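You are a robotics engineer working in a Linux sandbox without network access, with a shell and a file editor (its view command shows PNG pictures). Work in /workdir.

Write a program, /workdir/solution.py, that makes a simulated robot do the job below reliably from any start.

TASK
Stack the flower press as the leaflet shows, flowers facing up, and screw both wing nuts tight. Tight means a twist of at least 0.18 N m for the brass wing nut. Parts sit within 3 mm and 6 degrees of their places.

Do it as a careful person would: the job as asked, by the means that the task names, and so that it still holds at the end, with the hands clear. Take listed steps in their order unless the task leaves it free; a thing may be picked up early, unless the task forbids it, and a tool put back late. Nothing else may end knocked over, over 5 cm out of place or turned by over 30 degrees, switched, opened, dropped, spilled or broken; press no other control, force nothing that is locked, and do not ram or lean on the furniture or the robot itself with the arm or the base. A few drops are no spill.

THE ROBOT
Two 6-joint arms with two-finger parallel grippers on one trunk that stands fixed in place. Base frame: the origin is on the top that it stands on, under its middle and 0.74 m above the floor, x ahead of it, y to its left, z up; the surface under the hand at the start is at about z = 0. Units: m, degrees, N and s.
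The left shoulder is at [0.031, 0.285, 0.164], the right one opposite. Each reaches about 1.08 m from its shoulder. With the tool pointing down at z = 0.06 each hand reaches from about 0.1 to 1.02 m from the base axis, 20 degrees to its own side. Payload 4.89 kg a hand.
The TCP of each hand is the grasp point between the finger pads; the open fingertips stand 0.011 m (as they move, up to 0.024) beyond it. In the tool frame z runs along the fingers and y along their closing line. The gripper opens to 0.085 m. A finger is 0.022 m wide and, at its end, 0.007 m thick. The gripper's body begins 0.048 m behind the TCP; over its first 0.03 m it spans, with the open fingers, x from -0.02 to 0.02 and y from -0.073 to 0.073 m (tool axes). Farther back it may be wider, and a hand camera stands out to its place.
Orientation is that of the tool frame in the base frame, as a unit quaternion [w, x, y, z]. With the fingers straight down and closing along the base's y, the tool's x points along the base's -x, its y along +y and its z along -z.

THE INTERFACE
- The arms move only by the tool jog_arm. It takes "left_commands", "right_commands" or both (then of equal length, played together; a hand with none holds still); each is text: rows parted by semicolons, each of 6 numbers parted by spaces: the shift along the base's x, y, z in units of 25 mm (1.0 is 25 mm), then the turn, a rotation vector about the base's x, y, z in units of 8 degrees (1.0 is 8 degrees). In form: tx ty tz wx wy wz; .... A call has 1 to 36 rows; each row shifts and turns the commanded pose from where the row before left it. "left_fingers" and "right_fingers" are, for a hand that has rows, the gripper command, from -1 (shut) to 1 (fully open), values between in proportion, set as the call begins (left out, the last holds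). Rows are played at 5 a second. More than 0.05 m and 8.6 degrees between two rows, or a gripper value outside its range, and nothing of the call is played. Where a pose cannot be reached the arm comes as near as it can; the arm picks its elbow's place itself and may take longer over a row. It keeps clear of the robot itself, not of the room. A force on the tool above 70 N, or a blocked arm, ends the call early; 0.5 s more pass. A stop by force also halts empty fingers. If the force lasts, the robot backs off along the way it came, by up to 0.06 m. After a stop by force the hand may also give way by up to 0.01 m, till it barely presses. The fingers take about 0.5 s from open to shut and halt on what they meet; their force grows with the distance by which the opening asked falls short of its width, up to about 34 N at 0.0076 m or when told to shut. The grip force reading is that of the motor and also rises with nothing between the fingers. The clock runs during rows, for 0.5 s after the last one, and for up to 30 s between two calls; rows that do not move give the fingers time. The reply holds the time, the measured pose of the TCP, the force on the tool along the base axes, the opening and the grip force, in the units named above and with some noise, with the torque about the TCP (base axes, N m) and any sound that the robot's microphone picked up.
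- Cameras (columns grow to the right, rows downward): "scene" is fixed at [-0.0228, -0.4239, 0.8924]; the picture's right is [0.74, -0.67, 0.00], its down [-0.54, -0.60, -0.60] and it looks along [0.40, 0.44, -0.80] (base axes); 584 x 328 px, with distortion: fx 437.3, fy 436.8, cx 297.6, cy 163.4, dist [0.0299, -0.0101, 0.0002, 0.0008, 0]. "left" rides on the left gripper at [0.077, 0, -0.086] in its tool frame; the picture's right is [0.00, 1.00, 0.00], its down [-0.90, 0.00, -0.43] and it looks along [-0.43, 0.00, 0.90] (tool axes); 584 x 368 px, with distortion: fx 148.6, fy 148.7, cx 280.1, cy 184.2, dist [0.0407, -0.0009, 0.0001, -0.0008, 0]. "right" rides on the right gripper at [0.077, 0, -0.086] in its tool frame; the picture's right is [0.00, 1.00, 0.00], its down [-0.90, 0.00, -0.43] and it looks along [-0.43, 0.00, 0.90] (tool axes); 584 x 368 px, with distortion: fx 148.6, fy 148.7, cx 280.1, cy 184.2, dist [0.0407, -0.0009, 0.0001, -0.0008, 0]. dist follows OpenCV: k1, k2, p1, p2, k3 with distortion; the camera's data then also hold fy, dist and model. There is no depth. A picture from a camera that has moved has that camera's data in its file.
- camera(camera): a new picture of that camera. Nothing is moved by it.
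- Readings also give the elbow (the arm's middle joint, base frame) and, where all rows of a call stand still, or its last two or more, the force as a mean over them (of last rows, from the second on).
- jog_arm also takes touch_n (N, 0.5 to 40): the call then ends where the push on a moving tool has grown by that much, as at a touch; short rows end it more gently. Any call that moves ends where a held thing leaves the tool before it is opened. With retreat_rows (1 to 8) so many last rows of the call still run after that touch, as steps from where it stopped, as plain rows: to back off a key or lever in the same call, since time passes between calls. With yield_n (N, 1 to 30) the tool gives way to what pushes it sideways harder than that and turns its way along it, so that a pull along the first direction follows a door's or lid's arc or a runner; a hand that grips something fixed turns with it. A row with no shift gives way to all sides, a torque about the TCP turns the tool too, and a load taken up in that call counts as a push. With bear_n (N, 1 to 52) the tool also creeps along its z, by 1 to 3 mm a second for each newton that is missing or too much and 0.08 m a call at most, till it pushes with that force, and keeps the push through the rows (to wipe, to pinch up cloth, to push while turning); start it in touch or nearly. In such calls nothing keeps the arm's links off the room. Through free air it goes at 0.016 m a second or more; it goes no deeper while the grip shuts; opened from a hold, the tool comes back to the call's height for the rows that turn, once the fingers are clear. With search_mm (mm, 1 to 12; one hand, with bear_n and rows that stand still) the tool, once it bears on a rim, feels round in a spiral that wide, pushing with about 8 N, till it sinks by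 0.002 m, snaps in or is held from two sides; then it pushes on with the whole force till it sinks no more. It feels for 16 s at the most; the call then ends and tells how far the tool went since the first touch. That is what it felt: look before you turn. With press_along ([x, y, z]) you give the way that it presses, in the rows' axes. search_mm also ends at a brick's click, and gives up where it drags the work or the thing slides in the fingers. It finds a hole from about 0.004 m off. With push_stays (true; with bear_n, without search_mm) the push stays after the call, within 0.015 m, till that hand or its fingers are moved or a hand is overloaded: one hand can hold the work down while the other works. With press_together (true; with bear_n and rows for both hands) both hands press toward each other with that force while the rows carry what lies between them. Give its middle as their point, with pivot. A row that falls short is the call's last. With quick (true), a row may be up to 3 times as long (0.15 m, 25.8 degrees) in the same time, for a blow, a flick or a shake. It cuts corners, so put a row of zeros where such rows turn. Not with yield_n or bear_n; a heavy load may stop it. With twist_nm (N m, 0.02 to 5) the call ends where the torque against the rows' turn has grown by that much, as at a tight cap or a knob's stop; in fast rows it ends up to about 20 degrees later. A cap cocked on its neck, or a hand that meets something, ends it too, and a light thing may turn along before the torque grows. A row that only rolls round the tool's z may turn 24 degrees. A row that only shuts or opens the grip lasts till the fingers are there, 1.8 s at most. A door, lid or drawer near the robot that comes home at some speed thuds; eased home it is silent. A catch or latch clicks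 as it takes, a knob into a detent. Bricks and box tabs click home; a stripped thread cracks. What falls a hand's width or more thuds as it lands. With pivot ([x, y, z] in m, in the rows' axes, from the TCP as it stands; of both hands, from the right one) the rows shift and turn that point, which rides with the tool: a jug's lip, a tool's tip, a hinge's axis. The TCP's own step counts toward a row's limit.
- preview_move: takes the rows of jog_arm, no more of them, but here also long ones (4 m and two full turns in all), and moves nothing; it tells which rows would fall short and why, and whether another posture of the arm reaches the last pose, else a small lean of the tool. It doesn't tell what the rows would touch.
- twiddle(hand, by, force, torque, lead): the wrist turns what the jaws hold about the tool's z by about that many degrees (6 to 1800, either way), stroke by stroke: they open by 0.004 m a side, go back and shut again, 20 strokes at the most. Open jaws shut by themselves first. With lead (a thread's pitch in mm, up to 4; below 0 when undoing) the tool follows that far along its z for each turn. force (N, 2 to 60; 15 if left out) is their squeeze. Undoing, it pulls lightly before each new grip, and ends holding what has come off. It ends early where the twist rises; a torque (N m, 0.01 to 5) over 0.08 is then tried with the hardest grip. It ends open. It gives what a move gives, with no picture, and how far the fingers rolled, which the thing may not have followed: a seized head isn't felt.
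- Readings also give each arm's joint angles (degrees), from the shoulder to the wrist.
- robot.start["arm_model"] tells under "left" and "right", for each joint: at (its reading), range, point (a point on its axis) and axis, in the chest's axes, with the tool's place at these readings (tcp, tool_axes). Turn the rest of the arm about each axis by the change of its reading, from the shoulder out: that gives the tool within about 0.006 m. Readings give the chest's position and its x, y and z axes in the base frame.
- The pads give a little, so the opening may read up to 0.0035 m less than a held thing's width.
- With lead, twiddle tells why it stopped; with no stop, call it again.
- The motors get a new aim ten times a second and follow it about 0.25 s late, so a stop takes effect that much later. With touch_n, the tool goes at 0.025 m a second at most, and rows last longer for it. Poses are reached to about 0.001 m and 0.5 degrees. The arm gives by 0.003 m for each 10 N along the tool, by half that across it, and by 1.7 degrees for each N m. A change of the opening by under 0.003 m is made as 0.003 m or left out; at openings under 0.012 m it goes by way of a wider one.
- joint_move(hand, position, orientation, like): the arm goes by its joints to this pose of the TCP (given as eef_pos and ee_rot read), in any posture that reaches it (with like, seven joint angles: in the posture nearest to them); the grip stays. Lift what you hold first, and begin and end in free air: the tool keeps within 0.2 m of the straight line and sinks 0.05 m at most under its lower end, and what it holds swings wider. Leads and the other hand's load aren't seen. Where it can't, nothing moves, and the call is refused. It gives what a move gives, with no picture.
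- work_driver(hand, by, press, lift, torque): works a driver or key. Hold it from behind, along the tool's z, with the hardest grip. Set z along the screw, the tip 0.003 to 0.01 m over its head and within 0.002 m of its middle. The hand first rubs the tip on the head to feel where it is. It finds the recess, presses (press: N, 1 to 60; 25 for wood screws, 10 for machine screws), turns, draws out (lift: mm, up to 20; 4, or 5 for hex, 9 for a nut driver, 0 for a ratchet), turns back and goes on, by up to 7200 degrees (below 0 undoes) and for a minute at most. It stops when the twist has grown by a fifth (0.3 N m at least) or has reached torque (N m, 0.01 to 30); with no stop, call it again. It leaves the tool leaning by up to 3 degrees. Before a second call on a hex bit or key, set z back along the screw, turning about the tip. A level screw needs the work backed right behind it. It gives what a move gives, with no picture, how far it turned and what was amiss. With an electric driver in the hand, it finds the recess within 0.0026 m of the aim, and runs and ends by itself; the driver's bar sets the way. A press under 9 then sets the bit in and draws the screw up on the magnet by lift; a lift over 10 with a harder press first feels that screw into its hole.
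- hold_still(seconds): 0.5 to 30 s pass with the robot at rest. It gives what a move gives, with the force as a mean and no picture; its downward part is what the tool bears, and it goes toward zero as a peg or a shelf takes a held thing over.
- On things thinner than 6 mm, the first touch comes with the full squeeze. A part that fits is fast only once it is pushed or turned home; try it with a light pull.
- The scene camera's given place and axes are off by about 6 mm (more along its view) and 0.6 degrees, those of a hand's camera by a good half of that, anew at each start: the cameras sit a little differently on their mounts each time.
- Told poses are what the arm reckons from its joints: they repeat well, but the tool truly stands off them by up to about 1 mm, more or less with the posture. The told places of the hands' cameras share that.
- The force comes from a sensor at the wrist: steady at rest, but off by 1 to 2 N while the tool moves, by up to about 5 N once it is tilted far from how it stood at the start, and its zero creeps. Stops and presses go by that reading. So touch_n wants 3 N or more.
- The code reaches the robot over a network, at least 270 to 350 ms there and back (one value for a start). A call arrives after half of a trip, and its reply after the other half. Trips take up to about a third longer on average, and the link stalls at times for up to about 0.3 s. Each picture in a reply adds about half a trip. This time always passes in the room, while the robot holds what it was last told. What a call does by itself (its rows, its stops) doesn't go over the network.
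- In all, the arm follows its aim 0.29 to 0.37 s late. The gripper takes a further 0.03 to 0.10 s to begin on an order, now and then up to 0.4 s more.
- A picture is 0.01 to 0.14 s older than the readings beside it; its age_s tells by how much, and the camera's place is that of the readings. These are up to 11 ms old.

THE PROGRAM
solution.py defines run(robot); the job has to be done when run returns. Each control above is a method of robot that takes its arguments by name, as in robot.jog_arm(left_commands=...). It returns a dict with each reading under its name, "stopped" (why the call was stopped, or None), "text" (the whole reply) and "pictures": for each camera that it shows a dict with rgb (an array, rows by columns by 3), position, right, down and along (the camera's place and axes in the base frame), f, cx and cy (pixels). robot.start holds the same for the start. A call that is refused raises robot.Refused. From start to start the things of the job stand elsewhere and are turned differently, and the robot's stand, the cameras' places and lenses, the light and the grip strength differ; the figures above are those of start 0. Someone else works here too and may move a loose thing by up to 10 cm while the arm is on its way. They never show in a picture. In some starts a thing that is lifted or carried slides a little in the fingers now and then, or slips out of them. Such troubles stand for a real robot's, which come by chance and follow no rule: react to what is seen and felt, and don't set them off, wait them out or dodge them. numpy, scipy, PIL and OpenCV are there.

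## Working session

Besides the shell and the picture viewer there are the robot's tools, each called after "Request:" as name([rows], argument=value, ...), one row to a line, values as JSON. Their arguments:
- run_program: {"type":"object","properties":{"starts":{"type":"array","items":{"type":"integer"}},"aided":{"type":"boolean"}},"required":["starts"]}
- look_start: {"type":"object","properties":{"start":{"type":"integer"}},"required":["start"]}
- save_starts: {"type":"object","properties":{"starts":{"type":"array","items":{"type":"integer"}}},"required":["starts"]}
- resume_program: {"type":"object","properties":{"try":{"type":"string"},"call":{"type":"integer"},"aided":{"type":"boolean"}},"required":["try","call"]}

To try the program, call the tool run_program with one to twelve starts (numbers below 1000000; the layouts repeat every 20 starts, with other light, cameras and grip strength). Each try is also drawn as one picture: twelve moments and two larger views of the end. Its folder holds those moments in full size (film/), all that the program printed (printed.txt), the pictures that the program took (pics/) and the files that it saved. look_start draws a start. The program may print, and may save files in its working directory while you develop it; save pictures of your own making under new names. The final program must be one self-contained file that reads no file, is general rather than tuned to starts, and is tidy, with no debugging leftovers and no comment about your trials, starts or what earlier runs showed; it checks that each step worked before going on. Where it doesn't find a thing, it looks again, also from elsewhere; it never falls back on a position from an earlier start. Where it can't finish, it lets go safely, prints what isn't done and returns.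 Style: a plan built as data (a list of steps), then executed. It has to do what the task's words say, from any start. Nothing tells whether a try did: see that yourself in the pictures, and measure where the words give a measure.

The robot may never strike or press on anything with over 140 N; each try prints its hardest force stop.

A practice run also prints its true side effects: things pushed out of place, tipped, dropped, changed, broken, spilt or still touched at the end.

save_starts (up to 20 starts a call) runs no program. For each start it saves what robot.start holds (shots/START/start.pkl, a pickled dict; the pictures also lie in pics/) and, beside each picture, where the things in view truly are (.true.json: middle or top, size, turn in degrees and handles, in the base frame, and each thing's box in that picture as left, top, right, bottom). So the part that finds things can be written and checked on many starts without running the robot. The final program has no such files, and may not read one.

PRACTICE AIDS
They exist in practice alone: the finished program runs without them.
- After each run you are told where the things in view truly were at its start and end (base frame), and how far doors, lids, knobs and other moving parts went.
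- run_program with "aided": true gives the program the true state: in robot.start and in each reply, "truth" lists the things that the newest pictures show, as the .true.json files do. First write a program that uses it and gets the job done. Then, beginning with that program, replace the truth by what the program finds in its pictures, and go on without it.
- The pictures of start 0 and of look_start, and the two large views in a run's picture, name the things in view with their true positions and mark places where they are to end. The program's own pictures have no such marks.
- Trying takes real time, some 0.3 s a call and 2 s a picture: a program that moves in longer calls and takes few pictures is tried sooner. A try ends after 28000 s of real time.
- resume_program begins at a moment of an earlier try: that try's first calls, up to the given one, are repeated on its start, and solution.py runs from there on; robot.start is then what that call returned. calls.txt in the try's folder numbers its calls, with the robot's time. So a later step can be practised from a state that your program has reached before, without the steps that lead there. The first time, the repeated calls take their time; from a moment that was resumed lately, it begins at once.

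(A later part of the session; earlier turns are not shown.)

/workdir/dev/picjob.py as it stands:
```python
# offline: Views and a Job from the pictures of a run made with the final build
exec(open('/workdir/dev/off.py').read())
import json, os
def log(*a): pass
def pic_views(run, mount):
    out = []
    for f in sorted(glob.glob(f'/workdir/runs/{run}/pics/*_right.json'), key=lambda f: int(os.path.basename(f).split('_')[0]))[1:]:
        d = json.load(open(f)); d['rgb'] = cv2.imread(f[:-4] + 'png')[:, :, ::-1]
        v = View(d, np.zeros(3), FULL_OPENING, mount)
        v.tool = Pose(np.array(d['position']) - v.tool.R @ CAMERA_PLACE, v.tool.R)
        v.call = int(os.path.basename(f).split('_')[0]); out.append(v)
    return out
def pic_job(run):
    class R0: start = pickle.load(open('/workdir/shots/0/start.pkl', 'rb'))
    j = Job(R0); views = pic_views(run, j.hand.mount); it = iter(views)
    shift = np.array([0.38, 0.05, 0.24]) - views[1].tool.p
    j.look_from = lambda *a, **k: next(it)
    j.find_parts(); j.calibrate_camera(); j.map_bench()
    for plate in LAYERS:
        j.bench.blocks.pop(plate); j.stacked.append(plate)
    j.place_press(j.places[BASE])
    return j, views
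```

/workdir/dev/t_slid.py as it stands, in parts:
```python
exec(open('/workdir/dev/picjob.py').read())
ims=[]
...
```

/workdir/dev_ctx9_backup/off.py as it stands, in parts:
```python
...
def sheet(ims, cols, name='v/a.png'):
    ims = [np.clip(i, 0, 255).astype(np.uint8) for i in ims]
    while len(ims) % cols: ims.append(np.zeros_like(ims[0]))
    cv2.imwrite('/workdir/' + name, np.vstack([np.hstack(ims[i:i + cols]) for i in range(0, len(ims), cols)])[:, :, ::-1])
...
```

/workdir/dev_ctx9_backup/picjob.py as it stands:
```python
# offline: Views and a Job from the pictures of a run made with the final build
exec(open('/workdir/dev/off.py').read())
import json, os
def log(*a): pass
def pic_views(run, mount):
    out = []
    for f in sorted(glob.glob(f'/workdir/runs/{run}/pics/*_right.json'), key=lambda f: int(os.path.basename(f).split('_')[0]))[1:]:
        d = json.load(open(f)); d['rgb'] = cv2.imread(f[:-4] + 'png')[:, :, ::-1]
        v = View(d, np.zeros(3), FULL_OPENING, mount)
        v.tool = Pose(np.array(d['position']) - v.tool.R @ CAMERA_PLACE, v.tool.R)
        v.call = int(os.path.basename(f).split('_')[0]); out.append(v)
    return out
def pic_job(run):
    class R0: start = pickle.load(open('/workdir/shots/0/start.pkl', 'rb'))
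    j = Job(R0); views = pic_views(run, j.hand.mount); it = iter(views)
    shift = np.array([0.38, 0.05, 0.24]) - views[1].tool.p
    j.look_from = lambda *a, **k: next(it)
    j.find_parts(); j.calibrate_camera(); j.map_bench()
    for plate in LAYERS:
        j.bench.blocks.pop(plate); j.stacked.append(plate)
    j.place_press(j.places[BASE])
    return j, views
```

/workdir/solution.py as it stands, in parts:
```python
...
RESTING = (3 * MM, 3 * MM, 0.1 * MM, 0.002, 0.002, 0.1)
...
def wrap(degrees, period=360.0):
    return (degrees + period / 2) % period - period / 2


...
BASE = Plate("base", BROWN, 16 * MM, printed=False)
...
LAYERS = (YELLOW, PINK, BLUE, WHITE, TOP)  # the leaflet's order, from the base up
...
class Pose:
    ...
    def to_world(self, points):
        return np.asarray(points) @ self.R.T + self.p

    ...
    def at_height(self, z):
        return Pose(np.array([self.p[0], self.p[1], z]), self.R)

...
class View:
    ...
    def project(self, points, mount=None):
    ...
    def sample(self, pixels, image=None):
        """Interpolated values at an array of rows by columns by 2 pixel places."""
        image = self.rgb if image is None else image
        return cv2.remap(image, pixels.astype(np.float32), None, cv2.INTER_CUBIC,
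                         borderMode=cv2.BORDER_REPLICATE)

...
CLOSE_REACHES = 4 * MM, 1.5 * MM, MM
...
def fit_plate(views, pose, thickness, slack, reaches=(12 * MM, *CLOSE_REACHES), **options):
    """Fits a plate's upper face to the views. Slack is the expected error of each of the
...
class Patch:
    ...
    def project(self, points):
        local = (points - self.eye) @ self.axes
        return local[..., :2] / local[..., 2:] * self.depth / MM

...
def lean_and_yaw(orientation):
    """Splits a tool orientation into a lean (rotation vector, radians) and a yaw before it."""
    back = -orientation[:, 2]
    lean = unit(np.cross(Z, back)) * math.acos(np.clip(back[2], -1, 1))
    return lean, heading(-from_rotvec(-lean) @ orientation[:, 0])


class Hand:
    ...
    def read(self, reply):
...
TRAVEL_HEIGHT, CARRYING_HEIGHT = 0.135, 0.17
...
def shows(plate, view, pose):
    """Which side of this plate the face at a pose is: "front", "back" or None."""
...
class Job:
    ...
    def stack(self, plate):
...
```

```bash
cd /workdir; cmp solution.py dev/solution_026.py && echo same; cat > /tmp/a.py <<'E'
exec(open('/workdir/dev/picjob.py').read())
rows=[]
for s in sys.argv[2:]:
    j, V = pic_job('026_start'+s); base=j.places[BASE]; z=0.027; ims=[]
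    for plate in LAYERS:
        z+=plate.thickness; seat=base.at_height(z); h=max(TRAVEL_HEIGHT,z+0.075)
        c=[v for v in V if v.call>50 and math.dist(v.tool.p[:2],seat.p[:2])<0.005 and abs(v.tool.p[2]-h)<0.004 and abs(wrap(lean_and_yaw(v.tool.R)[1]-90))<4]
        for v in c: v.opening=0.062
        c=sorted(c,key=lambda v:-fit_plate([v],seat,plate.thickness,RESTING,CLOSE_REACHES)[1]-(shows(plate,v,seat)=='front'))
        v=c[0]
        xs,ys=np.meshgrid(np.linspace(-.1,.1,300),np.linspace(.035,-.035,105))
        im=v.sample(v.project(seat.to_world(np.stack([xs,ys,0*xs],-1)))).clip(0,255).astype(np.uint8)
        cv2.putText(im,'%s #%d'%(s,v.call),(3,12),0,0.42,(255,0,0),1); ims.append(im)
    rows+=ims
sheet(rows,5,sys.argv[1])
E
python3 /tmp/a.py v/a.png 219 224 225 226 227 228 & python3 /tmp/a.py v/b.png 229 230 231 232 233 234; wait; python3 -c "
import cv2,numpy as np
cv2.imwrite('/workdir/v/a.png',np.vstack([cv2.imread('/workdir/v/%s.png'%n) for n in 'ab']))"
```

```text
same
```

View /workdir/v/a.png

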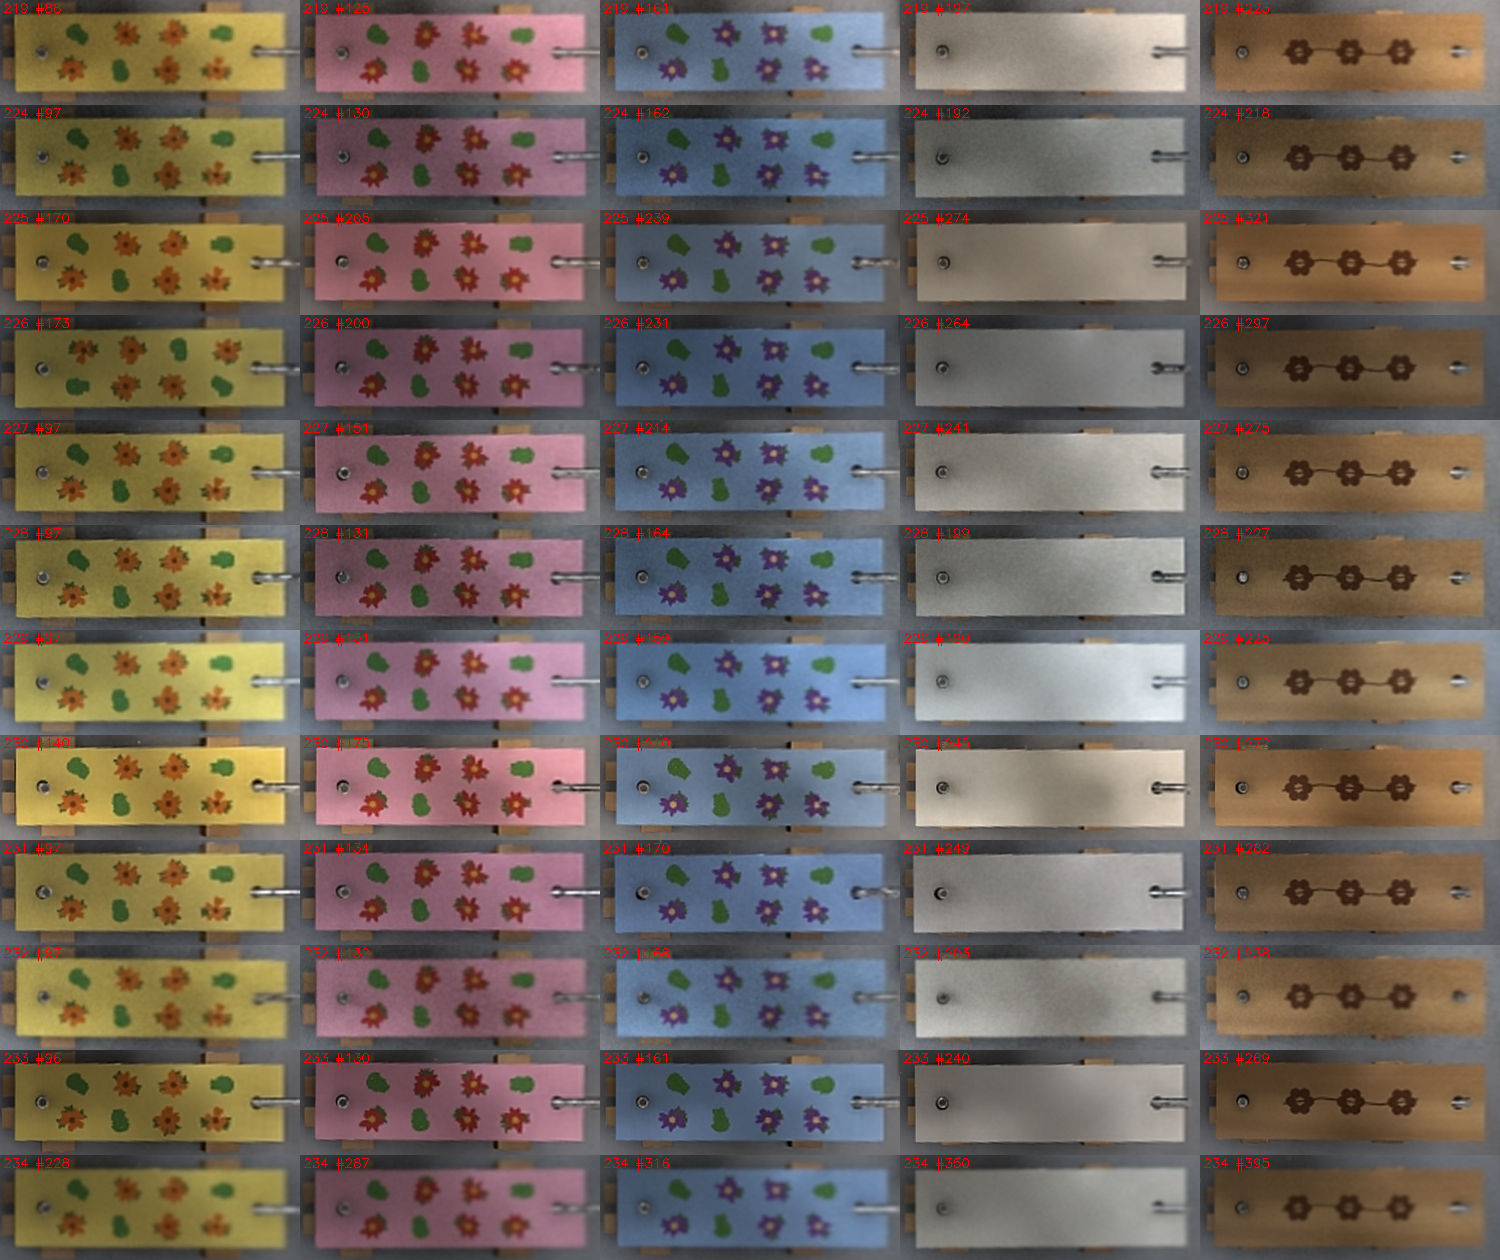

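View /workdir/runs/026_start226/film.png

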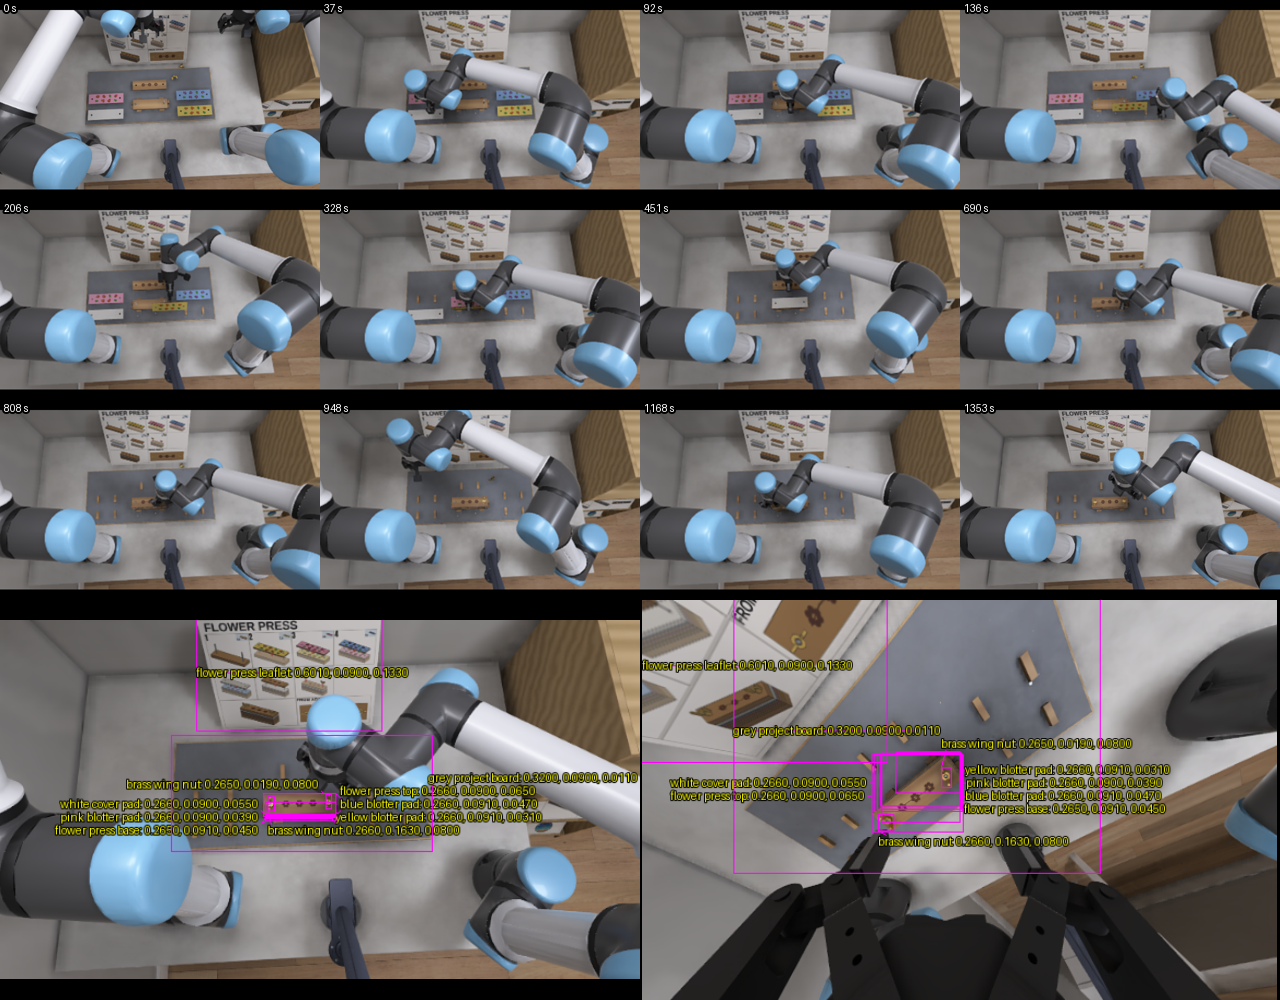

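```bash
cd /workdir && cmp solution.py dev/solution_026.py && echo same && wc -l dev/p*.py
```

```text
same
  142 dev/p1_geom.py
  346 dev/p2_vision.py
  124 dev/p2a_search.py
  174 dev/p2b_nut.py
  155 dev/p3_hand.py
  249 dev/p3b_bench.py
  722 dev/p4_task.py
   52 dev/p5_run.py
   22 dev/picjob.py
 1986 total
```

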